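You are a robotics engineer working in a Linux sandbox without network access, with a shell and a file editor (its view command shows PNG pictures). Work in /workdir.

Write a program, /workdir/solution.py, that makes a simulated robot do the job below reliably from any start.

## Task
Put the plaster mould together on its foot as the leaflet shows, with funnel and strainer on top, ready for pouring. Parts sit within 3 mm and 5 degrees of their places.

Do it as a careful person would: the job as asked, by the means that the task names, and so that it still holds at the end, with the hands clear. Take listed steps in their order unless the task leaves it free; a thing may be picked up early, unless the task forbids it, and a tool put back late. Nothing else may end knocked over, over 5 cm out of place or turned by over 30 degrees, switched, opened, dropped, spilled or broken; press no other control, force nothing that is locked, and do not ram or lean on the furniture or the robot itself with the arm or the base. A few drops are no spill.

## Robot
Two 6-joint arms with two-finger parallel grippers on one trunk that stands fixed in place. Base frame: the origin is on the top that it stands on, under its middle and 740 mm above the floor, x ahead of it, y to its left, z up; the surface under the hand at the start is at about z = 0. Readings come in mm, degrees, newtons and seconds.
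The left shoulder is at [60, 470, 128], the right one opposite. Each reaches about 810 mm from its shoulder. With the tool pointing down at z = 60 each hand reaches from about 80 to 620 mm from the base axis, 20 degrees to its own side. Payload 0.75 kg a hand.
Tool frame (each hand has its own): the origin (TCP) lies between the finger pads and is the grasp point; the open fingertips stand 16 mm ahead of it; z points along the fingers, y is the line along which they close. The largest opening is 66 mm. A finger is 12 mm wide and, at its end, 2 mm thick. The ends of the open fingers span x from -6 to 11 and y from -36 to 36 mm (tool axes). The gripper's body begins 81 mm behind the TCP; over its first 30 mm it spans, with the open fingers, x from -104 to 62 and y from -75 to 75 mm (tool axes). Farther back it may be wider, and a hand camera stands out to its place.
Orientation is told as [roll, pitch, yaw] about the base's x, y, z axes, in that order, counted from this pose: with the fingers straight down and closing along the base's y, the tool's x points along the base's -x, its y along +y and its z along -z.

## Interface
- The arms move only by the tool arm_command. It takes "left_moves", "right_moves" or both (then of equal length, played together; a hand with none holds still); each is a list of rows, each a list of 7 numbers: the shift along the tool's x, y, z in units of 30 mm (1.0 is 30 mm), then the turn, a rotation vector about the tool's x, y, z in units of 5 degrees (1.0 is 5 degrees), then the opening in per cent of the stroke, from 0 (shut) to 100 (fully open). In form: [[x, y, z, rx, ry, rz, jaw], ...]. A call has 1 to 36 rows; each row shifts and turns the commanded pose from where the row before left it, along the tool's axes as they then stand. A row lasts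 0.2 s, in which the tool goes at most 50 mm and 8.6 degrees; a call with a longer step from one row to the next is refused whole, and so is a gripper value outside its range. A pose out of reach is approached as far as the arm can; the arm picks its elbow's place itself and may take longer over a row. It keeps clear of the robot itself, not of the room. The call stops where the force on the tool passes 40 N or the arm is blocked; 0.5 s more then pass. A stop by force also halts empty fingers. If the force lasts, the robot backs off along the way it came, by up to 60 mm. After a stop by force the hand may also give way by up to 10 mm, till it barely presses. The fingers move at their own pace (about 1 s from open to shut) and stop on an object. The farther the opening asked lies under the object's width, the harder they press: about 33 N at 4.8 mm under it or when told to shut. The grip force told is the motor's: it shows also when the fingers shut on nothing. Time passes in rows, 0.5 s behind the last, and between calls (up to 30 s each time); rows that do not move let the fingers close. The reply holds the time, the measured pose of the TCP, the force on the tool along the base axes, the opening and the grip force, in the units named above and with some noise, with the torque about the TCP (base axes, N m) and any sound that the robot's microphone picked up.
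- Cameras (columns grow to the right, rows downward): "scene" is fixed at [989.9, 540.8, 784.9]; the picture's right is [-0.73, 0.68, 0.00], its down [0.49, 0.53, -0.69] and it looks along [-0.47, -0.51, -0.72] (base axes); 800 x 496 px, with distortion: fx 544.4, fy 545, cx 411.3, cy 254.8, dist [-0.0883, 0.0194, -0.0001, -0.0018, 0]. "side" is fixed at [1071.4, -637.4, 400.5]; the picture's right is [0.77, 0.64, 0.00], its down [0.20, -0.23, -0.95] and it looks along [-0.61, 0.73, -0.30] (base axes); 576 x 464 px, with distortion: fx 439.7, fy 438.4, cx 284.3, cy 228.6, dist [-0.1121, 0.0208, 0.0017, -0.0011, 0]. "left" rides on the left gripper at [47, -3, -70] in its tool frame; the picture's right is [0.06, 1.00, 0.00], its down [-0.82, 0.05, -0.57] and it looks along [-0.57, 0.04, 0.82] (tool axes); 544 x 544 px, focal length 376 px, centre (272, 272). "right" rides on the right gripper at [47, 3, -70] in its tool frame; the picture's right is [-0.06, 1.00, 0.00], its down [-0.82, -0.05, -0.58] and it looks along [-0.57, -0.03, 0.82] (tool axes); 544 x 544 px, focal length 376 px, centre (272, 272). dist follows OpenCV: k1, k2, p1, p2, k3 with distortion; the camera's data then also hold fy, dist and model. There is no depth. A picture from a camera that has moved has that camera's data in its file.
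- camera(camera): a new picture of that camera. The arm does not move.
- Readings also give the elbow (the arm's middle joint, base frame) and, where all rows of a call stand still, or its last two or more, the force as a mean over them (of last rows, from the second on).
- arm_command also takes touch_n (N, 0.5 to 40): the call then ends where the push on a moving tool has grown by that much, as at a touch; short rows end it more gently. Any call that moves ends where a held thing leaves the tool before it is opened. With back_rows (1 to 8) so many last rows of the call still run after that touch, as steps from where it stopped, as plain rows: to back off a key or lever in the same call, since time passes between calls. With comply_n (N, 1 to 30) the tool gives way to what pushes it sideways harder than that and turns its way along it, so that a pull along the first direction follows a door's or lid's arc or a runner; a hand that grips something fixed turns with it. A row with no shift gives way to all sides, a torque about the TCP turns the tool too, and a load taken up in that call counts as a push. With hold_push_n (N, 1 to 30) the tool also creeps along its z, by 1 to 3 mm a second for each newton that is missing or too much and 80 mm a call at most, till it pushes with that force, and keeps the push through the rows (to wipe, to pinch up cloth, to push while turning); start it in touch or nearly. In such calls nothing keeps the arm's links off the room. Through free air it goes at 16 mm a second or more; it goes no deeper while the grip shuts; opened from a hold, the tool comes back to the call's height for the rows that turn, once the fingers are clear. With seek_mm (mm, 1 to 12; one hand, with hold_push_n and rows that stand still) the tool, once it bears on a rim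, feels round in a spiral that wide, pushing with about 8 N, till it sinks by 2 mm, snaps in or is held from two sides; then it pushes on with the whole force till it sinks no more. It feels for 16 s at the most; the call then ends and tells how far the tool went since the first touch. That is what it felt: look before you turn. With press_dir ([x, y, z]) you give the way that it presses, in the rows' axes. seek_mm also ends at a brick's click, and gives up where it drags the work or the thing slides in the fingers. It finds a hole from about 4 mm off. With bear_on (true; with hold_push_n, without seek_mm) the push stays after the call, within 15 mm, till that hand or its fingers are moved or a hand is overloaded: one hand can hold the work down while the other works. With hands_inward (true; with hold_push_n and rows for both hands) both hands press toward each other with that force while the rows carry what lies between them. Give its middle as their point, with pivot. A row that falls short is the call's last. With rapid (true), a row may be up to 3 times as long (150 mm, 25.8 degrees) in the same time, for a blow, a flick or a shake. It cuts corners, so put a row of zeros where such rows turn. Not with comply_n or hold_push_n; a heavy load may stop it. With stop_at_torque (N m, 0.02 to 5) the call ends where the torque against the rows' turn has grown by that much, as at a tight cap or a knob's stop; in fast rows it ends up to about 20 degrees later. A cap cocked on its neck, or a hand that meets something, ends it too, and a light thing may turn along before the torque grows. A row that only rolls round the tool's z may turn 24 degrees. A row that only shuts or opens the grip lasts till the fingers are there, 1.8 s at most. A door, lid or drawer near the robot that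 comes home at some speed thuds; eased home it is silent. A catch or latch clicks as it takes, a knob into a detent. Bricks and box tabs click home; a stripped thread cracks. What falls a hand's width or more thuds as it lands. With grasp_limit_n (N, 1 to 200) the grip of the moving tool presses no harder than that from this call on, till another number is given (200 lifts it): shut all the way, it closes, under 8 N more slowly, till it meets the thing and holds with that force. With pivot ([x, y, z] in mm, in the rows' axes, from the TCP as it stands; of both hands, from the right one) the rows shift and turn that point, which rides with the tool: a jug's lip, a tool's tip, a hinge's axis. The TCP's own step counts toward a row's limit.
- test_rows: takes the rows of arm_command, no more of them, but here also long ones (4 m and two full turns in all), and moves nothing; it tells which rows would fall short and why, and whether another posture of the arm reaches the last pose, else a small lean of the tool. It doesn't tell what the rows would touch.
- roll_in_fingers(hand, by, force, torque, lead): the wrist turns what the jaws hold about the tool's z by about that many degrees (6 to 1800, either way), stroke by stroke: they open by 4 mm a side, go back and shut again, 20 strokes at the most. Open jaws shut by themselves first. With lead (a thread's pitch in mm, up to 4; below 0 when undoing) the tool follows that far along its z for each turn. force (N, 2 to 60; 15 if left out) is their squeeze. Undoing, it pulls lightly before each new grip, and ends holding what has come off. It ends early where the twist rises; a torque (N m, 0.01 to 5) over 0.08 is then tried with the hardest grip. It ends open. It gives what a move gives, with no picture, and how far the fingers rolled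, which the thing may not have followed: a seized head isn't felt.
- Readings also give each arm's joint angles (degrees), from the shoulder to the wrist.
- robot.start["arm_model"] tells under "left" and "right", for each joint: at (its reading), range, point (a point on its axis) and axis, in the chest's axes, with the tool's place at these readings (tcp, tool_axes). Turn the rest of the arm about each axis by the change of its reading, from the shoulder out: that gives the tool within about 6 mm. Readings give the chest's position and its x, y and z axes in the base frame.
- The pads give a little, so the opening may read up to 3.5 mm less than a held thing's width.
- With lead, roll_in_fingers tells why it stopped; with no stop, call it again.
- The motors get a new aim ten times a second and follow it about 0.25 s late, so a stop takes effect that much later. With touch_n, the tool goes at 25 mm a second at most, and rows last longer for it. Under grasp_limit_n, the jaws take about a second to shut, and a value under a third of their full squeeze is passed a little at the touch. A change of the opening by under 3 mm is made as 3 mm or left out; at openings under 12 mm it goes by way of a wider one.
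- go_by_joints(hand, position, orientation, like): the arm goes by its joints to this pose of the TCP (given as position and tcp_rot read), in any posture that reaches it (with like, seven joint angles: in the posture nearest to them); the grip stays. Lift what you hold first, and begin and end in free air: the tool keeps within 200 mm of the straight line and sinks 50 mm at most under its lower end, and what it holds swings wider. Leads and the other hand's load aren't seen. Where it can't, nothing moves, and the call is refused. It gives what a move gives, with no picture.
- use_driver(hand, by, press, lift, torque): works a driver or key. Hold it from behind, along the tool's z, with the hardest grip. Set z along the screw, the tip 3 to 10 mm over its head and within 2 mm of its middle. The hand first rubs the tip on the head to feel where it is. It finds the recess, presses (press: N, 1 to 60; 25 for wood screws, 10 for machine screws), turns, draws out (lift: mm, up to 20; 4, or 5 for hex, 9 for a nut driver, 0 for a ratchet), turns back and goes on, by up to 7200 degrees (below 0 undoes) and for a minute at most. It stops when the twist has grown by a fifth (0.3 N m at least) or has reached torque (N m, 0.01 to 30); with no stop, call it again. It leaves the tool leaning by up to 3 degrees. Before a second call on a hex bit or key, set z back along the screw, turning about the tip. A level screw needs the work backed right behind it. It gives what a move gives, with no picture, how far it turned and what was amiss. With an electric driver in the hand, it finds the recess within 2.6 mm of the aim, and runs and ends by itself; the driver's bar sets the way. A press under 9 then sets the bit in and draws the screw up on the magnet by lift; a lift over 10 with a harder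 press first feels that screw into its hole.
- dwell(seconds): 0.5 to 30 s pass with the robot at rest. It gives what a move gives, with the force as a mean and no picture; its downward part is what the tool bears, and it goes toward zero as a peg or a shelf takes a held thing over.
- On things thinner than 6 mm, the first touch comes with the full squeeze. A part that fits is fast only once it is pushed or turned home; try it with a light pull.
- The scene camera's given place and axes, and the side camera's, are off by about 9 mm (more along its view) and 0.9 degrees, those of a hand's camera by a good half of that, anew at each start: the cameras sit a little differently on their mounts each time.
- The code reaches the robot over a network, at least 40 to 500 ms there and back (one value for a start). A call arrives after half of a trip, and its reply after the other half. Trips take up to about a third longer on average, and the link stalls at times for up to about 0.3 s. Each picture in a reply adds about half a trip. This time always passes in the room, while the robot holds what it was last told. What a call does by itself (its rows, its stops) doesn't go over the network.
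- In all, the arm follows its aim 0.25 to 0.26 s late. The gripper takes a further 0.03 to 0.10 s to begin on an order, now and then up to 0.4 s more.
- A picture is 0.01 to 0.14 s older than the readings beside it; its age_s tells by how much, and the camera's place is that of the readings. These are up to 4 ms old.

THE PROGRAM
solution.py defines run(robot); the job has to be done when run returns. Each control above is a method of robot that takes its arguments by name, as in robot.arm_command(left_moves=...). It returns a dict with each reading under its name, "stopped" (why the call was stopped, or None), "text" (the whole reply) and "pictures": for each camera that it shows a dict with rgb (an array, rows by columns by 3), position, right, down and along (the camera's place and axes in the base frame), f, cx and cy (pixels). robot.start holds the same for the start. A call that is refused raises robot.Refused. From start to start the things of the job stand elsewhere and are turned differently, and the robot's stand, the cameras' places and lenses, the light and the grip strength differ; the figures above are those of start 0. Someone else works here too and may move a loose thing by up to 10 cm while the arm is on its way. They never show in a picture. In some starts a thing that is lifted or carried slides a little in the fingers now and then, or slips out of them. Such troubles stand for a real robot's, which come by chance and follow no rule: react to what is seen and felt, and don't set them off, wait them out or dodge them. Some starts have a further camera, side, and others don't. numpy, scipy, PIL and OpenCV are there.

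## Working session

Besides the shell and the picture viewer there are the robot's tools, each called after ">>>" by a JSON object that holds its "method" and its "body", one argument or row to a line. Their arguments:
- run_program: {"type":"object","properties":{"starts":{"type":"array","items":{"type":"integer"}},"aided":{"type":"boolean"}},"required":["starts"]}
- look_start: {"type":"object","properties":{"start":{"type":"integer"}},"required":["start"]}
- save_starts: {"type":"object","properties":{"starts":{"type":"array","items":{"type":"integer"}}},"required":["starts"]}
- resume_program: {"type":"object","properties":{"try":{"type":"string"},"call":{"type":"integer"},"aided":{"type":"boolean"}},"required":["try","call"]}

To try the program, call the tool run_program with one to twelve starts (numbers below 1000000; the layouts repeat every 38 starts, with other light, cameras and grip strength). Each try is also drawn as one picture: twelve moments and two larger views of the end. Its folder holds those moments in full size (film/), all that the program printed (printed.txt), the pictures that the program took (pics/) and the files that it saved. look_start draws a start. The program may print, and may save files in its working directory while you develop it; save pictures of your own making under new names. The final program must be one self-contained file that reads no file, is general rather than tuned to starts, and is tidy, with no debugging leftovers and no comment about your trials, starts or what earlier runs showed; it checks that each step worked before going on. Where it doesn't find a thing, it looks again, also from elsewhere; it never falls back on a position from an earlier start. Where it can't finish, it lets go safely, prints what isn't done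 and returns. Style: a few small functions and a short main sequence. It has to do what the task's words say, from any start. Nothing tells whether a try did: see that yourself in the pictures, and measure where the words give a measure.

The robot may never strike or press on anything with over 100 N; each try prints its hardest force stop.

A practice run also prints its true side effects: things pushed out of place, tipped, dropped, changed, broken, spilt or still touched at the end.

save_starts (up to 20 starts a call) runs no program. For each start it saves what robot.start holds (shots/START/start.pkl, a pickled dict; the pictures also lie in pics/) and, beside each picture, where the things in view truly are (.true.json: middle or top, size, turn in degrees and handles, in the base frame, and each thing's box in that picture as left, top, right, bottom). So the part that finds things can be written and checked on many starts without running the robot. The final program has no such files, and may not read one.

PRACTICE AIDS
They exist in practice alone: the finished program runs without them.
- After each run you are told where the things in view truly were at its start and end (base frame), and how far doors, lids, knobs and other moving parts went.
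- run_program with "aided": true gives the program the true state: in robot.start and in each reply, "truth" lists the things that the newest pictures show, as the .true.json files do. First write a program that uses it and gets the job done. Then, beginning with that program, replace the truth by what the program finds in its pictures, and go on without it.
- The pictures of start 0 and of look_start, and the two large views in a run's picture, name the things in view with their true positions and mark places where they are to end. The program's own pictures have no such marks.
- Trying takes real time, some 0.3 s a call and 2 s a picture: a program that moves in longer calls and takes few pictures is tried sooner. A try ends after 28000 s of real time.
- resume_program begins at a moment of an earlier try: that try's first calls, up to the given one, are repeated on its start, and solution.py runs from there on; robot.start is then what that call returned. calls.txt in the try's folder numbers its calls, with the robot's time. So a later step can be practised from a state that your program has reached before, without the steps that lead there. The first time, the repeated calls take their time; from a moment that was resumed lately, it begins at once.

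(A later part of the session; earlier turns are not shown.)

```bash
cd /workdir; cat src/55_grips.py src/60_look.py src/70_skills.py src/90_main.py
```

```text
# ---------------------------------------------------------------- choosing grips and routes

Grip = namedtuple("Grip", "pose width cost seats")
Route = namedtuple("Route", "cost hand grip path kind")
STAND_OFF, LIFT = 45, 25


def pinches(frames, leans, depth, width, cost=0.0, seats=True):
    """Grips that come along the z of each frame, close along its y and lean about that. The
    fingertips go depth beyond the frame's origin."""
    return [Grip(frame @ turn("y", lean) @ turn("z", flip) @ shift(-3.6, 0, depth - 16), width,
                 cost + (lean / 30) ** 2, seats) for frame in frames for lean in leans for flip in (0, 180)]


def across(azimuth, radius, z):
    """A frame that looks down on a part and closes along its radius."""
    return turn("z", azimuth) @ shift(radius, 0, z) @ turn("x", 180) @ turn("z", 90)


def astride(azimuth, radius, z):
    """A frame that looks down on a lug or handle and closes across it."""
    return turn("z", azimuth) @ shift(radius, 0, z) @ turn("y", 180)


GRIPS = {
    WALL: [grip for a in range(-28, 29, 14)
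           for grip in pinches([across(a, 30.6, 83)], range(-42, 43, 6), 9, 32, (a / 40) ** 2)],
    HOOP: pinches([astride(a, 63, 9) for a in (0, 180)], range(-9, 55, 9), 3, 13.5),
    COLLAR: pinches([across(a, 0, 20) for a in range(0, 360, 15)], (0, 12, 24, 36, 48), 4, 58),
    FUNNEL: pinches([across(a, 39, 60) for a in range(0, 360, 30)], range(-48, 49, 12), 6, 4)
    + pinches([across(a, 0, 9) @ turn("x", 180) for a in range(0, 360, 30)], (0, 20, 40), 4, 26.8, seats=False),
    STRAINER: pinches([astride(0, 58, 18)], range(-36, 55, 9), 3, 11.8),
}


def opening_for(width):
    return np.minimum(width + 16, FULL_OPENING)


def grip_costs(hand, shape, paths, grips, obstacles):
    """What it costs to bring a shape along each of the paths by each of the grips; inf where the
    hand cannot get to a path's end, stand off from there, or reach its beginning."""
    grasps, openings = np.array([grip.pose for grip in grips]), opening_for(np.array([grip.width for grip in grips]))
    firsts, poses = (np.array([path[end] for path in paths])[:, None] for end in (0, -1))
    tools = poses @ grasps
    joints = hand.joints(np.array([tools, tools @ shift(z=-STAND_OFF), firsts @ grasps]))
    margin = joint_margin(joints).min(0)
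    floors = (poses[..., 2, :3] @ shape.hull.T).min(-1) + poses[..., 2, 3]
    tips = tools[..., 2, :] @ (3.6, 0, 16, 1) - 5 * abs(tools[..., 2, 0]) - (openings / 2 + 2) * abs(tools[..., 2, 1])
    costs = np.where((margin > 0) & (tips > floors + 1), np.maximum(0, 1 - margin / 12), np.inf)
    rows, columns = np.nonzero(np.isfinite(costs))
    bare = copy.copy(hand)
    bare.load = None
    for first in range(0, len(rows), 100):
        row, column = rows[first:first + 100], columns[first:first + 100]
        gap = np.minimum(*(clearance(bare, stage[row, column], openings[column], obstacles) for stage in joints[:2]))
        costs[row, column] += np.where(gap > 4, np.maximum(0, 1 - gap / 20), np.inf)
    return costs


def cheapest(hand, shape, paths, grips, costs, obstacles):
    """For each path, the cheapest of the grips with their costs that also serves for it, and that cost."""
    usable = np.flatnonzero(np.isfinite(costs))
    if not len(usable):
        return [None] * len(paths), np.full(len(paths), np.inf)
    totals = grip_costs(hand, shape, paths, [grips[k] for k in usable], obstacles) + costs[usable]
    return [grips[k] for k in usable[totals.argmin(1)]], totals.min(1)


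def from_above(pose):
    return [shift(z=LIFT) @ pose, pose]


def stages(bench, thing):
    """The places at which a thing may change grips, the nearest to the mould first, and the ways
    it may be turned there: standing on the bare table or, for the funnel, which has to be turned
    over, in the air between the hands."""
    if thing.shape is FUNNEL:
        places = [(x, bench.middle + y, z) for x in (400, 470) for y in (-170, -90, 0, 90, 170) for z in (160, 230)]
        turns = [turn("z", yaw) @ turn("y", 90) @ turn("z", spin) for yaw in (-110, -70, 70, 110) for spin in (0, 90, 180, 270)]
    else:
        places = [(*spot, 0) for spot in bench.spots]
        turns = [turn("z", yaw) @ thing.shape.rests[0] for yaw in range(0, 360, 15)]
    others, chosen = bench.obstacles(None, [thing])[:, :3], []
    room = norm(apply(turns[0], thing.shape.hull)[:, :2], axis=1).max() + 16
    for place in sorted(places, key=lambda place: norm(place - bench.foot.pivot) + 0.3 * norm(place - thing.pivot)):
        gap = norm((others - place)[:, :2], axis=1)[others[:, 2] > place[2] - 70].min(initial=999)
        if gap > room and all(norm(np.subtract(place, old)) > 35 for old in chosen):
            chosen.append(place)
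    return chosen[:20], turns


def detours(bench, thing, starts, finishes, obstacles):
    """The routes to a change of grips. starts and finishes tell, for each hand, what each grip
    costs before and after that."""
    shape, (places, turns) = thing.shape, stages(bench, thing)
    for rank, place in enumerate(places):
        paths = [from_above(shift(*place) @ pose) for pose in turns]
        after = {hand: cheapest(hand, shape, paths, GRIPS[shape], finishes[hand], obstacles)[1] for hand in bench.hands}
        for hand, grips, costs in starts:
            chosen, before = cheapest(hand, shape, paths, grips, costs, obstacles)
            totals = before + (after[hand.other] if shape is FUNNEL else np.minimum(np.minimum(*after.values()), 20))
            k = totals.argmin()
            yield Route(totals[k] + 1.5 + rank / 30, hand, chosen[k], paths[k], "air" if shape is FUNNEL else "table")


def plan(bench, thing, paths, regrip=False):
    """The cheapest route for a thing: by one of the paths into its seat, or to a change of grips."""
    shape, grips, still = thing.shape, GRIPS[thing.shape], bench.obstacles(None, [thing])
    own, holders = np.array([grip.cost for grip in grips]), [hand for hand in bench.hands if hand.load is thing]
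    beside, routes = bench.obstacles(None, [thing, *bench.built]), []
    if holders and not regrip:
        starts = [(hand, [hand.grip._replace(pose=hand.grasp)], np.array([hand.grip.cost])) for hand in holders]
    else:
        around = {hand: bench.obstacles(hand if holders else None, [thing, *bench.built]) for hand in bench.hands}
        starts = [(hand, grips, own + grip_costs(hand, shape, [from_above(thing.pose)], grips, around[hand])[0])
                  for hand in bench.hands if not hand.load]
    for hand, choice, costs in starts:
        chosen, totals = cheapest(hand, shape, paths, choice, np.where([g.seats for g in choice], costs, np.inf), beside)
        routes.append(Route(totals.min(), hand, chosen[totals.argmin()], paths[totals.argmin()], "seat"))
    if min(route.cost for route in routes) > (50 if holders else 3):
        finishes = {hand: np.where([grip.seats for grip in grips],
                                   own + grip_costs(hand, shape, paths, grips, beside).min(0), np.inf) for hand in bench.hands}
        routes += detours(bench, thing, starts, finishes, still)
    best = min(routes, key=lambda route: route.cost)
    if not np.isfinite(best.cost):
        raise Trouble(f"no grip takes the {shape.name} to its place")
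    return best


# ---------------------------------------------------------------- looking

PARTS = {FOOT: 1, WALL: 3, HOOP: 1, COLLAR: 1, FUNNEL: 1, STRAINER: 1}


def missing(bench):
    return [shape for shape, count in PARTS.items() if sum(thing.shape is shape for thing in bench.things) < count]


def standing(thing):
    """Where a thing that stands on either end is bound to be: level, on the table or a board."""
    axis = thing.pose[:3, 2] * np.sign(thing.pose[2, 2])
    level = nudged(thing.pose, np.r_[0, 0, 0, np.degrees(np.cross(axis, UP))], thing.pivot)
    return shift(z=(0 if thing.shape is FOOT else 7) - apply(level, thing.shape.hull)[:, 2].min()) @ level


def survey_view(bench, hand):
    """Adds the parts that the hand sees from where it is, and learns its error from those that stand."""
    view, found = hand.view(), []
    if bench.built and view.shows(view.project(bench.foot.pivot), 60):
        view = locate(bench, hand, 45, view)
    for thing in sorted(find_parts(view, missing(bench), bench.things, bench.middle), key=lambda thing: -thing.score):
        if thing.shape in missing(bench) and all(norm(thing.pivot - old.pivot) > 25 for old in bench.things):
            bench.things.append(thing)
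            found.append(thing)
    level = [thing for thing in found if thing.shape not in (HOOP, STRAINER) and abs(thing.pose[2, 2]) > 0.99]
    if level and view.pose is view.expected:
        for thing in found:
            thing.doubt = doubt(30, 30, 1 if thing.shape is FOOT else 4, 0.3, 0.3, 8) if thing in level else loose(thing.shape, 30)
        priors = [view.pose] + [standing(thing) if thing in level else thing.pose for thing in found]
        view.doubt_left = adjust([view], found, (3, 3, 2, 2), [view, *found], priors)
        hand.learn(view)
    bench.spots = sorted({*bench.spots, *bare_spots(view, bench.middle)})


def look_down(bench, x, y):
    hand = bench.hands[int(y < 0)]
    poses = [overhead(hand, x - back, y + back * np.sign(y)) for back in (0, 30, 60, 100)]
    travel(bench, hand, next((pose for pose in poses if joint_margin(hand.joints(pose)) > 0), home(hand)))
    survey_view(bench, hand)
    return hand


def find_foot(bench):
    """Finds the foot, by which both hands take their bearings from then on."""
    for x, y in [(x, y) for x in (400, 330, 480) for y in (-20, 60, -120, 160)]:
        hand = look_down(bench, x, y)
        if FOOT not in missing(bench):
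            foot = next(thing for thing in bench.things if thing.shape is FOOT)
            foot.pose, bench.middle = shift(*foot.pose[:2, 3]), foot.pose[1, 3]
            bench.built = [foot]
            locate(bench, hand, 12)
            travel(bench, hand, home(hand))
            look_down(bench, 400, -y / abs(y) * 30)
            return
    raise Trouble("the foot is not to be found")


def survey(bench, near):
    """Looks down on the table from place after place, the nearest first, till no part is missing."""
    stations = [(400, bench.middle + y) for y in (290, -290, 420, -420, 150, -150)]
    if near is not None:
        stations = [tuple(near[:2] - (60, 0))] + sorted(stations, key=lambda place: norm(place - near[:2]))
    stations += [(x, y) for x in (330, 480) for y in (-500, -360, -220, -80, 80, 220, 360, 500)]
    for x, y in stations:
        if missing(bench):
            look_down(bench, x, y)
    if missing(bench):
        raise Trouble("not found: " + ", ".join(shape.name for shape in missing(bench)))


def sight(bench, view, thing, reach, lean=None):
    """Finds a thing anew in a view, up to reach mm from where it is thought to be."""
    before = thing.pose
    thing.doubt = loose(thing.shape, reach) if lean is None else doubt(reach, reach, reach, lean, lean, lean)
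    if track(view, [thing], thing, reach, bench.things) < 0.45:
        thing.pose = before
        return False
    return True


def locate(bench, hand, reach, view=None):
    """A view from the hand, placed by the mould in it."""
    view = view or hand.view()
    if track(view, bench.built, view, reach, bench.things) < 0.35:
        raise Trouble("the mould is not where it was")
    hand.learn(view)
    return view


def watch(bench, hand, reach):
    """Lets the other hand see where the hand's load truly is."""
    view = locate(bench, hand.other, 3)
    if not (sight(bench, view, hand.load, reach, lean=3) or sight(bench, view, hand.load, 30, lean=8)):
        raise Trouble(f"the {hand.load.shape.name} is not seen in the hand")
    hand.grasp = inv(hand.load.pose) @ hand.pose


def measure(bench):
    """Fits all built parts anew to a view from each hand."""
    views = [hand.view() for hand in bench.hands]
    for view in views:
        track(view, bench.built, view, 8, bench.things)
    for thing in bench.built[1:]:
        thing.doubt = doubt(3, 3, 3, 3, 3, 3)
    adjust(views, bench.built, (7, 5, 4, 3, 2, 2), [*views, *bench.built[1:]], others=bench.things)


# ---------------------------------------------------------------- taking and placing

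def holds(hand):
    return abs(hand.width + 1 - hand.grip.width) < max(2.2, 0.2 * hand.grip.width)


def check_hold(hand):
    if not holds(hand):
        raise Trouble(f"the {hand.load.shape.name} is not in the fingers")


def take(bench, hand, thing, grip):
    """Closes in on a thing under the hand's own camera, grips it and lifts it."""
    hand.opening = FULL_OPENING
    travel(bench, hand, thing.pose @ grip.pose @ shift(z=-STAND_OFF))
    for reach, back in ((25, 26), (8, 0), (3, 0), (3, 0)):
        if not sight(bench, hand.view(), thing, reach):
            raise Trouble(f"the {thing.shape.name} is not where it was")
        goal = thing.pose @ grip.pose @ shift(z=-back)
        if back == 0 and norm((goal - hand.pose)[:3, 3]) < 2:
            break
        hand.opening = opening_for(grip.width) if back == 0 else FULL_OPENING
        hand.settle(goal)
    hand.set_opening(0)
    hand.load, hand.grip, hand.grasp = thing, grip, inv(thing.pose) @ hand.pose
    check_hold(hand)
    if hand.other.load is thing:
        let_go(hand.other)
    else:
        hand.slide(shift(z=LIFT) @ hand.pose)
    check_hold(hand)
    if sight(bench, hand.view(), thing, 5, lean=4):
        hand.grasp = inv(thing.pose) @ hand.pose


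def let_go(hand):
    hand.set_opening(min(hand.width + 14, FULL_OPENING))
    hand.load = None
    hand.slide(hand.pose @ shift(z=-STAND_OFF), pace=8)


def set_down(bench, hand, path):
    """Stands the load on the table, lowering it till the arm no longer follows."""
    travel(bench, hand, path[0] @ hand.grasp)
    check_hold(hand)
    if sight(bench, hand.view(), hand.load, 8, lean=4):
        hand.grasp = inv(hand.load.pose) @ hand.pose
    hand.settle(shift(z=11) @ path[-1] @ hand.grasp, 2)
    for height in range(3, -22, -4):
        tool = shift(z=height) @ path[-1] @ hand.grasp
        hand.slide(tool, pace=3, free=False)
        if hand.pose[2, 3] > tool[2, 3] + 5:
            break
    let_go(hand)


def miss(thing, goal):
    """How far a part is from the goal, in the goal's axes: mm at its middle, then degrees."""
    step = step_between(np.eye(4), inv(goal) @ thing.pose, thing.shape.middle)
    if not thing.shape.spin:
        step[3:] = np.degrees(np.cross(UP, (inv(goal) @ thing.pose)[:3, 2]))
    return step


def steer(bench, hand, goal, within):
    """Brings the load to a pose in free air, under the other hand's camera."""
    for attempt in range(7):
        hand.settle(goal @ hand.grasp)
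        check_hold(hand)
        watch(bench, hand, 6)
        if norm(miss(hand.load, goal) * [1, 1, 0.3, 0.7, 0.7, 0.6]) < within + 0.15 * attempt:
            return
    raise Trouble(f"the {hand.load.shape.name} cannot be brought over its seat")


def fit_in(bench, hand, path):
    """Brings the load along the path into its seat, and lets go once it has entered that."""
    thing, seat = hand.load, path[-1]
    tools = [pose @ hand.grasp for pose in (path[-2], path[0], seat)] + [seat @ hand.grasp @ shift(z=-STAND_OFF)]
    hand.other.opening = FULL_OPENING
    travel(bench, hand.other, viewpoint(bench, hand.other, Thing(thing.shape, path[-2]), tools))
    locate(bench, hand.other, 25)
    travel(bench, hand, path[0] @ hand.grasp)
    check_hold(hand)
    watch(bench, hand, 20)
    for pose in path[1:-1]:
        steer(bench, hand, pose, 1.4 if pose is path[-2] else 2.6)
    push = 1.0
    for _ in range(3):
        hand.slide(shift(z=-push) @ seat @ hand.grasp, pace=3, free=False)
        watch(bench, hand, 6)
        if miss(thing, seat)[2] < 2.5:
            break
        push += min(miss(thing, seat)[2], 5)
    if miss(thing, seat)[2] > SEATS[thing.shape].depth:
        raise Trouble(f"the {thing.shape.name} does not go into its seat")
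    let_go(hand)
    thing.pose = shift(z=seat[2, 3] - thing.pose[2, 3]) @ thing.pose


# ---------------------------------------------------------------- the job

Seat = namedtuple("Seat", "height depth entries")
SEATS = {WALL: Seat(20, 6, [[(48, 34 * side, 28), (14, 3 * side, 20), (0.8, 0, 18)] for side in (-1, 0, 1)]),
         HOOP: Seat(86.2, 16, [[(0, 0, 52), (0, 0, 32)]]),
         COLLAR: Seat(103.5, 3.5, [[(0, 0, 34), (0, 0, 14)]]),
         FUNNEL: Seat(114, 12, [[(0, 0, 46), (0, 0, 28)]]),
         STRAINER: Seat(166.5, 7, [[(0, 0, 38), (0, 0, 19)]])}
STEPS = [(WALL, 120), (WALL, 240), (WALL, 0), (HOOP, 90), (COLLAR, 0), (FUNNEL, 0), (STRAINER, 90)]


def places(bench, shape, azimuth):
    """The poses that the leaflet allows a part."""
    base = bench.foot.pose @ shift(z=SEATS[shape].height)
    return [base @ turn("z", azimuth + spin) @ shift(0.4 * (shape is WALL)) for spin in range(0, 360, shape.spin or 15)]


def paths_to(bench, shape, azimuth):
    return [[place @ shift(*offset) for offset in entry] + [place]
            for place in places(bench, shape, azimuth) for entry in SEATS[shape].entries]


def install(bench, shape, azimuth):
    paths, regrip = paths_to(bench, shape, azimuth), False
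    spare = [thing for thing in bench.things if thing.shape is shape and thing not in bench.built]
    thing = min(spare, key=lambda thing: norm(thing.pivot - apply(paths[0][-1], shape.middle)))
    for _ in range(8):
        route = plan(bench, thing, paths, regrip)
        hand, regrip = route.hand, False
        if hand.load is not thing:
            take(bench, hand, thing, route.grip)
        elif route.kind == "table":
            set_down(bench, hand, route.path)
        elif route.kind == "air":
            travel(bench, hand, route.path[-1] @ hand.grasp)
            regrip = True
        else:
            fit_in(bench, hand, route.path)
            bench.built.append(thing)
            measure(bench)
            return
    raise Trouble(f"no grip takes the {shape.name} to its place")


def run(robot):
    bench = Bench(robot)
    find_foot(bench)
    survey(bench, None)
    for shape, azimuth in STEPS:
        install(bench, shape, azimuth)
    for hand in bench.hands:
        travel(bench, hand, home(hand))
```

```bash
cd /workdir; cat dev/dbg.py dev/lib.py dev/t15.py dev/t16.py dev/t9.py mk.sh b.sh truth.py dev/ed.py
```

```text
# ================= development hooks (not part of the final program)
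import pickle, time, traceback, os
np.set_printoptions(suppress=True, precision=1, linewidth=220)
DBG = dict(n=0, truth=[], bench=None, log=[])
_SH={'mould foot':(FOOT,(0,0,15),0),'mould wall':(WALL,(12.6,25.2,45),60),'mould hoop':(HOOP,(0,0,9),0),'pouring collar':(COLLAR,(0,0,15.25),0),'slip funnel':(FUNNEL,(0,0,32),0),'slip strainer':(STRAINER,(26,0,10.5),0)}
def _now(): return max(h.reading['time'] for h in DBG['bench'].hands) if DBG['bench'] else 0
def _say(*a): print('%5.0f'%_now(), *a, flush=True)
def _p(T): return '%s yaw %.1f tilt %.1f'%(T[:3,3], bearing(T[:,0]), tilt_of(T))
def _shot(view, things, tag):
    k=1.5; im=cv2.resize(view.rgb,None,fx=k,fy=k,interpolation=cv2.INTER_CUBIC)
    for t in things:
        for q in view.project(apply(t.pose,visible_edges(view,t,DBG['bench'].things)[:,:3]))*k+0.25:
            cv2.circle(im,tuple(np.round(q*16).astype(int).tolist()),12,(0,255,0),-1,cv2.LINE_AA,4)
    cv2.imwrite('d%03d_%s.jpg'%(view.number,tag),im[...,::-1],[1,88])
def _hook(name, after=None, before=None, owner=None):
    old = getattr(owner,name) if owner else globals()[name]
    def new(*a, **k):
        if before: before(*a, **k)
        r = old(*a, **k)
        if after: after(r, *a, **k)
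        return r
    setattr(owner,name,new) if owner else globals().__setitem__(name,new)
class _Spy:
    def __init__(s, robot): s._r=robot; s.start=robot.start; s.Refused=robot.Refused; s.calls=0
    def __getattr__(s, name):
        def call(**k):
            r=getattr(s._r,name)(**k); s.calls+=1; DBG['calls']=s.calls
            if 'truth' in r: DBG['truth']=r['truth']
            if r.get('stopped'): _say('STOPPED',name,r['stopped'])
            for l in r.get('text','').split('\n'):
                if 'sound' in l or 'heard' in l: _say('SOUND',l)
            if name=='camera': DBG['pic']=r['pictures'][k['camera']]
            return r
        return call
def _view(v,hand):
    DBG['n']+=1; v.number=DBG['n']
    DBG['log'].append(dict(n=v.number,call=DBG['calls'],side=hand.side,pose=v.pose,posture=hand.posture,error=hand.error,mount=hand.mount,doubt=v.doubt,truth=DBG['truth'],meta={k:x for k,x in DBG['pic'].items() if k!='rgb'},
        blockers=[(b.shape.width,b.shape.margin,b.pose) for b in v.blockers],things=[(t.shape.name,t.pose,t in DBG['bench'].built,t is hand.load,t is hand.other.load) for t in DBG['bench'].things]))
def _truth(thing):
    c=[t for t in DBG['truth'] if t['name'] in _SH and _SH[t['name']][0] is thing.shape]
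    if not c: return ''
    sh,mid,y=_SH[c[0]['name']]; p=apply(thing.pose@turn('z',-y),mid); t=min(c,key=lambda t:norm(t['centre']-p))
    f=[t for t in DBG['truth'] if t['name']=='mould foot']; b=DBG['bench'].built
    o=np.subtract(f[0]['centre'],b[0].pivot) if f and b else 0
    return 'est-true %s yaw %.1f truetilt %s'%(p+o-t['centre'], wrap(bearing(thing.pose[:,0])-y-t['yaw'],sh.spin) if sh.spin else 0, t['tilt'])
_hook('__init__',lambda r,b,robot: DBG.update(bench=b),owner=Bench)
_hook('view',_view,owner=Hand)
_hook('survey_view',lambda v,b,h:(_shot(h.last_view,b.things,'survey'),_say('survey',h.last_view.number,h.side,h.error,[t.shape.name for t in b.things])))
_hook('survey',lambda r,b,*a,**k:[_say('   ',t.shape.name,_p(t.pose),'%.2f'%t.score,_truth(t)) for t in b.things if t not in b.built[1:]]+[_say('spots',len(b.spots))])
def _sight(r,b,v,t,reach,*a,**k):
    _shot(v,[t],'sight'); _say(' sight',v.number,t.shape.name,'%.2f'%t.score,'moved',step_between(DBG['was'],t.pose,t.pivot),_truth(t))
_hook('sight',_sight,lambda b,v,t,*a,**k: DBG.update(was=t.pose))
def _locate(v,b,h,reach,*a,**k):
    if reach>3: _shot(v,b.built,'locate'); _say(' locate',v.number,h.side,h.error,[round(t.score,2) for t in b.built])
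_hook('locate',_locate)
_hook('plan',lambda r,b,t,*a,**k:_say('PLAN',t.shape.name,r.kind,r.hand.side,'cost %.2f'%r.cost,'grip','az %.0f'%bearing(r.grip.pose[:3,3]),'lean %.0f'%(180-tilt_of(r.grip.pose)),'goal',_p(r.path[-1]),'call',DBG.get('calls')))
_hook('set_opening',lambda r,h,o:_say(' jaw',h.side,'%.0f'%o,'->',h.width),owner=Hand)
_hook('watch',lambda r,b,h,*a,**k:_say('   at',(inv(b.built[0].pose)@h.load.pose)[:3,3],'yaw %.1f tilt %.1f'%(bearing(h.load.pose[:,0]),tilt_of(h.load.pose)),'w',h.width,'trim',h.trim))
_hook('measure',lambda r,b,*a,**k:[_shot(h.last_view,b.built,'measure') for h in b.hands]+[_say('  built',t.shape.name,_p(inv(b.built[0].pose)@t.pose),'%.2f'%t.score,_truth(t)) for t in b.built[1:]])
_hook('__init__',lambda r,e,*a:_say('TROUBLE',*a),owner=Trouble)
def _follow(r,h,path,**k):
    q=np.array(h.reading[h.side+'_joint angles']); e=h.pose[:3,3]-h.links(path[-1])[1][:3,3]
    DBG['moves'].append(dict(call=DBG['calls'],side=h.side,path=path,q0=DBG['q0'],got=h.joints(h.pose),q=q,aim=h.aim,read=h.read_pose,trim=h.trim,error=h.error,F=h.reading[h.side+'_contact_force'],load=h.load and h.load.shape.name))
    if DBG.get('verbose'): _say('      mv',DBG['calls'],h.side[0],len(path),'dq',path[-1]-DBG['q0'],'miss q',h.joints(h.pose)-path[-1],'xyz',e,'q',path[-1])
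DBG['moves']=[]; DBG['verbose']=0
_hook('follow',lambda r,h,p,*a,**k:_follow(r,h,p),lambda h,*a,**k: DBG.update(q0=h.joints(h.pose)),owner=Hand)
_run=run
def run(robot):
    t0=time.process_time()
    try: _run(_Spy(robot))
    except Exception: traceback.print_exc()
    pickle.dump(DBG['log'],open('log.pkl','wb')); pickle.dump(DBG['moves'],open('moves.pkl','wb')); _say('END cpu %.0f'%(time.process_time()-t0),'views',DBG['n'])
import sys,glob,pickle,time
sys.path.insert(0,'/workdir')
from truth import truth,start
from mont import mont
for f in sorted(glob.glob('/workdir/src/[1-8]*.py')): exec(compile(open(f).read(),f,'exec'))
SH={'mould foot':(FOOT,(0,0,15),0),'mould wall':(WALL,(12.6,25.2,45),60),'mould hoop':(HOOP,(0,0,9),0),'pouring collar':(COLLAR,(0,0,15.25),0),'slip funnel':(FUNNEL,(0,0,32),0),'slip strainer':(STRAINER,(26,0,10.5),0)}
def tthing(t):
    sh,c,y=SH[t['name']]
    R=turn('z',t['yaw'])@turn('x',180 if t['tilt']>170 else 0)
    return Thing(sh,shift(*t['centre'])@R@shift(*-np.array(c))@turn('z',y))
def tthings(tr,flat=True): return [tthing(t) for t in tr if t['name'] in SH and (not flat or t['tilt'] in(0,180))]
def overlay(view,things,size=None,crop=True,col=(0,255,0)):
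    U=[view.project(apply(t.pose,visible_edges(view,t,things)[:,:3])) for t in things];uv=np.vstack(U)
    if size and crop and len(uv): c=(uv.min(0)+uv.max(0))/2;k=size/((uv.max(0)-uv.min(0)).max()+24);S=(size,size)
    else: k=(size or view.size[0])/view.size[0];c=(view.size-1)/2;S=tuple((view.size*k).astype(int).tolist())
    o=np.array(S)/2-k*c
    im=cv2.warpAffine(view.rgb,np.array([[k,0,o[0]],[0,k,o[1]]]),S,flags=cv2.INTER_CUBIC)
    for q in uv*k+o: cv2.circle(im,tuple(np.round(q*16).astype(int).tolist()),11,col,-1,cv2.LINE_AA,4)
    return im
def readpose(r,side): return shift(*r[side+'_position'])@make_pose(Rotation.from_euler('xyz',r[side+'_tcp_rot'],degrees=True).as_matrix()@np.diag([-1.,1,-1]),(0,0,0))
np.set_printoptions(suppress=True,linewidth=200,precision=2)
def load_log(run):
    return pickle.load(open(f'/workdir/runs/{run}/log.pkl','rb'))
def log_view(run,e):
    f=[None]+sorted([x for x in glob.glob(f'/workdir/runs/{run}/pics/*.png') if '/000_' not in x],key=lambda x:int(x.split('/')[-1].split('_')[0]))
    v=View(dict(e['meta'],rgb=cv2.imread(f[e['n']])[...,::-1])); v.pose=e['pose'];v.doubt=e.get('doubt');v.number=e['n']
    v.blockers=[Thing(Gripper(w,m),p) for w,m,p in e['blockers']]; return v
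SHAPES={s.name:s for s in (FOOT,WALL,HOOP,COLLAR,FUNNEL,STRAINER)}
def survey_views():
    for s,rgb,pose,focus,centre,bl in pickle.load(open('/workdir/dev/survey_views.pkl','rb')):
        v=View(dict(rgb=rgb,f=focus[0],cx=centre[0]+.5,cy=centre[1]+.5,right=pose[:3,0],down=pose[:3,1],along=pose[:3,2],position=pose[:3,3]));v.blockers=[Thing(Gripper(w,m),p) for w,m,p in bl];yield s,v
from lib import *
class Rb:
    def camera(s,camera): return s.r
V=[]
for f in sorted(glob.glob('../runs/010_start*')):
    st,L=pickle.load(open(f+'/log.pkl','rb'));rb=Rb();rb.start=st;b=Bench(rb);H={h.side:h for h in b.hands};s=int(f.split('start')[1])
    for side,r,rd in L:
        rb.r=r;H[side].reading=rd;v=H[side].view();v.blockers=v.blockers[:1];V.append((s,v))
for run in ('014_start3','014_start1','014_start0','012_start10'):
    for e in load_log(run)[:3]: V.append((int(run.split('start')[1]),log_view(run,e)))
out=[]
for s,v in V:
    tr=truth(s%38);T=tthings(tr);v.doubt=doubt(15,15,15,3,3,2);sc=track(v,T,v,45)
    if sc>0.5: v.cache={};out.append((s,v.rgb,v.pose,v.focus,v.centre,[(k.shape.width,k.shape.margin,k.pose) for k in v.blockers]))
pickle.dump(out,open('survey_views.pkl','wb'));print(len(V),len(out))
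from lib import *
R={}
for s,v in survey_views():
    tr=truth(s%38);T=tthings(tr);fy=[t for t in T if t.shape is FOOT][0].pivot[1];_,free=colour_masks(v,fy)
    log=np.log(cv2.GaussianBlur(v.smooth,(0,0),1)+5);blue=log[...,2]-log[...,0]
    g=v.ground(np.stack(np.meshgrid(*(np.arange(n) for n in v.size)),-1),5);anyp=np.zeros(free.shape,bool)
    for t in tthings(tr,False): anyp|=grown(silhouette(v,t),14)
    board=(abs(g[...,0]-495)<150)&(abs(abs(g[...,1]-fy)-290)<110)&free&~anyp
    table=~((abs(g[...,0]-495)<175)&(abs(abs(g[...,1]-fy)-290)<135))&free&~anyp&(abs(g[...,1])<560)&(g[...,0]<680)
    ref=np.median(blue[free]);ref2=np.percentile(blue[free],25);ref3=np.median(blue[table])
    for name,m in [('table',table),('board',board)]+[(t.shape.name,~grown(~silhouette(v,t),4)&free) for t in T if t.shape.colour=='pale']:
        if m.sum()>1500: R.setdefault(name,[]).append([np.percentile(blue[m],[10,50,90,99])-r for r in (ref,ref2,ref3)])
for k,x in R.items():
    x=np.array(x);print(k,len(x))
    for i in range(3): print('   ref',i,'min',x[:,i].min(0),'med',np.median(x[:,i],0),'max',x[:,i].max(0))
from lib import *
exec(open('../src/90_main.py').read())
class Rb: pass
for s in map(int,sys.argv[1:]):
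    rb=Rb();rb.start=start(s);b=Bench(rb);T=tthings(truth(s),False);b.things=T
    b.built=[t for t in T if t.shape is FOOT];b.foot.pose=shift(*b.foot.pose[:3,3]);b.middle=b.foot.pose[1,3]
    b.spots=[(x,y) for x in range(340,620,20) for y in range(-560,561,20) if abs(y-b.middle)<120]
    for h in b.hands:
        p=home(h);h.reading=dict(h.reading);h.reading[h.side+'_position']=p[:3,3];h.reading[h.side+'_tcp_rot']=Rotation.from_matrix(p[:3,:3]*[-1,1,-1]).as_euler('xyz',degrees=True)
    print(s,b.middle,end=': ')
    for sh,az in STEPS:
        P=paths_to(b,sh,az);t=min([t for t in b.things if t.shape is sh and t not in b.built],key=lambda t:norm(t.pivot-b.foot.pivot));t0=time.time()
        try: r=plan(b,t,P);print(sh.name[:3],r.kind,r.hand.side[0],'%.1f'%r.cost,'' if r.kind=='seat' else r.path[-1][:3,3].round(),'%.0fs'%(time.time()-t0),end=' | ')
        except Trouble as e: print(e,end=' | ')
        t.pose=P[0][-1];b.built.append(t)
    print()
#!/bin/bash
cd /workdir; cat src/[1-9]*.py dev/dbg.py "$@" > solution.py; python -c "import ast;ast.parse(open('solution.py').read())"
#!/bin/bash
cat "$@" > /workdir/solution.py
import json,os,pickle
def truth(s):
    T={}
    for c in ['scene','side','left','right']:
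        f=f'/workdir/shots/{s}/pics/000_{c}.true.json'
        if os.path.exists(f):
            for t in json.load(open(f))['things']:
                T.setdefault((t['name'],tuple(t['centre'])),t)
    return list(T.values())
def start(s): return pickle.load(open(f'/workdir/shots/{s}/start.pkl','rb'))
def sub(f,a,b,n=1):
    f='/workdir/'+f; s=open(f).read(); assert a in s,(f,a); open(f,'w').write(s.replace(a,b) if n==0 else s.replace(a,b,n))
def between(f,start,end,new):
    f='/workdir/'+f; s=open(f).read(); i=s.index(start); j=s.index(end,i) if end else len(s); open(f,'w').write(s[:i]+new+s[j:])
```

View /workdir/start0/pics/000_scene.png

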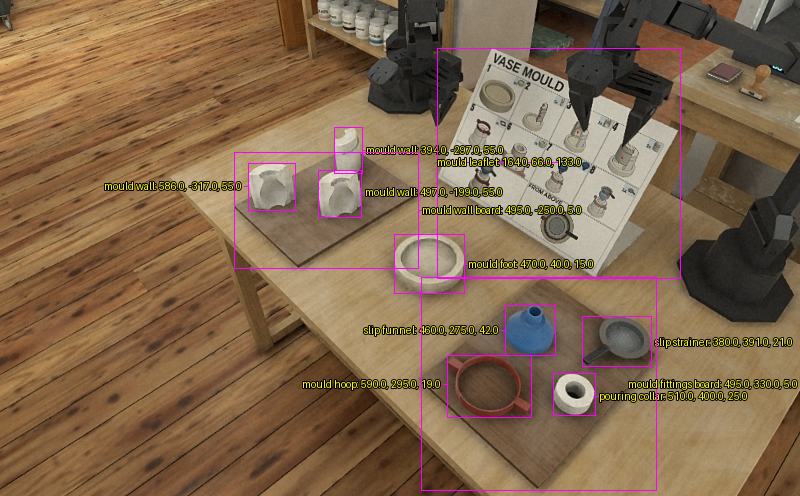

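```bash
cd /workdir/dev; sed -i 's/        rb.r=r;H\[side\]/        if side not in H: continue\n        rb.r=r;H[side]/' t15.py; time python t15.py && time python t16.py
```

```text
82 71
table 71
   ref 0 min [-0.18 -0.04  0.02  0.05] med [-0.07 -0.01  0.04  0.09] max [-0.05  0.    0.06  0.27]
   ref 1 min [-0.1   0.    0.06  0.09] med [-0.03  0.04  0.09  0.14] max [-0.01  0.08  0.13  0.32]
   ref 2 min [-0.18  0.    0.04  0.06] med [-0.06  0.    0.06  0.1 ] max [-0.04  0.    0.07  0.3 ]
board 71
   ref 0 min [-0.09 -0.    0.07  0.11] med [-0.04  0.03  0.1   0.14] max [0.04 0.08 0.12 0.17]
   ref 1 min [-0.04  0.05  0.12  0.15] med [0.01 0.08 0.15 0.18] max [0.08 0.12 0.18 0.23]
   ref 2 min [-0.09 -0.    0.08  0.11] med [-0.02  0.05  0.11  0.15] max [0.06 0.11 0.14 0.17]
collar 22
   ref 0 min [0.07 0.31 0.32 0.32] med [0.15 0.34 0.35 0.36] max [0.29 0.38 0.4  0.4 ]
   ref 1 min [0.12 0.36 0.37 0.37] med [0.21 0.39 0.41 0.41] max [0.34 0.43 0.45 0.46]
   ref 2 min [0.08 0.32 0.33 0.33] med [0.16 0.35 0.36 0.37] max [0.29 0.38 0.4  0.4 ]
foot 41
   ref 0 min [0.13 0.18 0.2  0.21] med [0.18 0.22 0.24 0.25] max [0.19 0.23 0.26 0.27]
   ref 1 min [0.17 0.22 0.24 0.25] med [0.22 0.26 0.28 0.29] max [0.24 0.28 0.31 0.33]
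   ref 2 min [0.15 0.21 0.23 0.23] med [0.19 0.23 0.25 0.26] max [0.21 0.25 0.27 0.28]
wall 76
   ref 0 min [0.08 0.2  0.25 0.28] med [0.23 0.28 0.3  0.31] max [0.27 0.31 0.34 0.35]
   ref 1 min [0.12 0.24 0.29 0.32] med [0.28 0.33 0.35 0.36] max [0.31 0.37 0.4  0.41]
   ref 2 min [0.11 0.23 0.29 0.29] med [0.24 0.3  0.32 0.33] max [0.3  0.33 0.35 0.36]
strainer 10
   ref 0 min [0.   0.25 0.42 0.43] med [0.09 0.39 0.42 0.44] max [0.35 0.43 0.44 0.46]
   ref 1 min [0.06 0.3  0.47 0.49] med [0.14 0.45 0.48 0.5 ] max [0.41 0.48 0.5  0.51]
   ref 2 min [0.   0.25 0.42 0.44] med [0.1  0.4  0.44 0.45] max [0.36 0.43 0.45 0.46]
real	0m23.895s
user	0m22.962s
sys	0m1.008s

real	0m7.024s
user	0m6.995s
sys	0m0.227s
```

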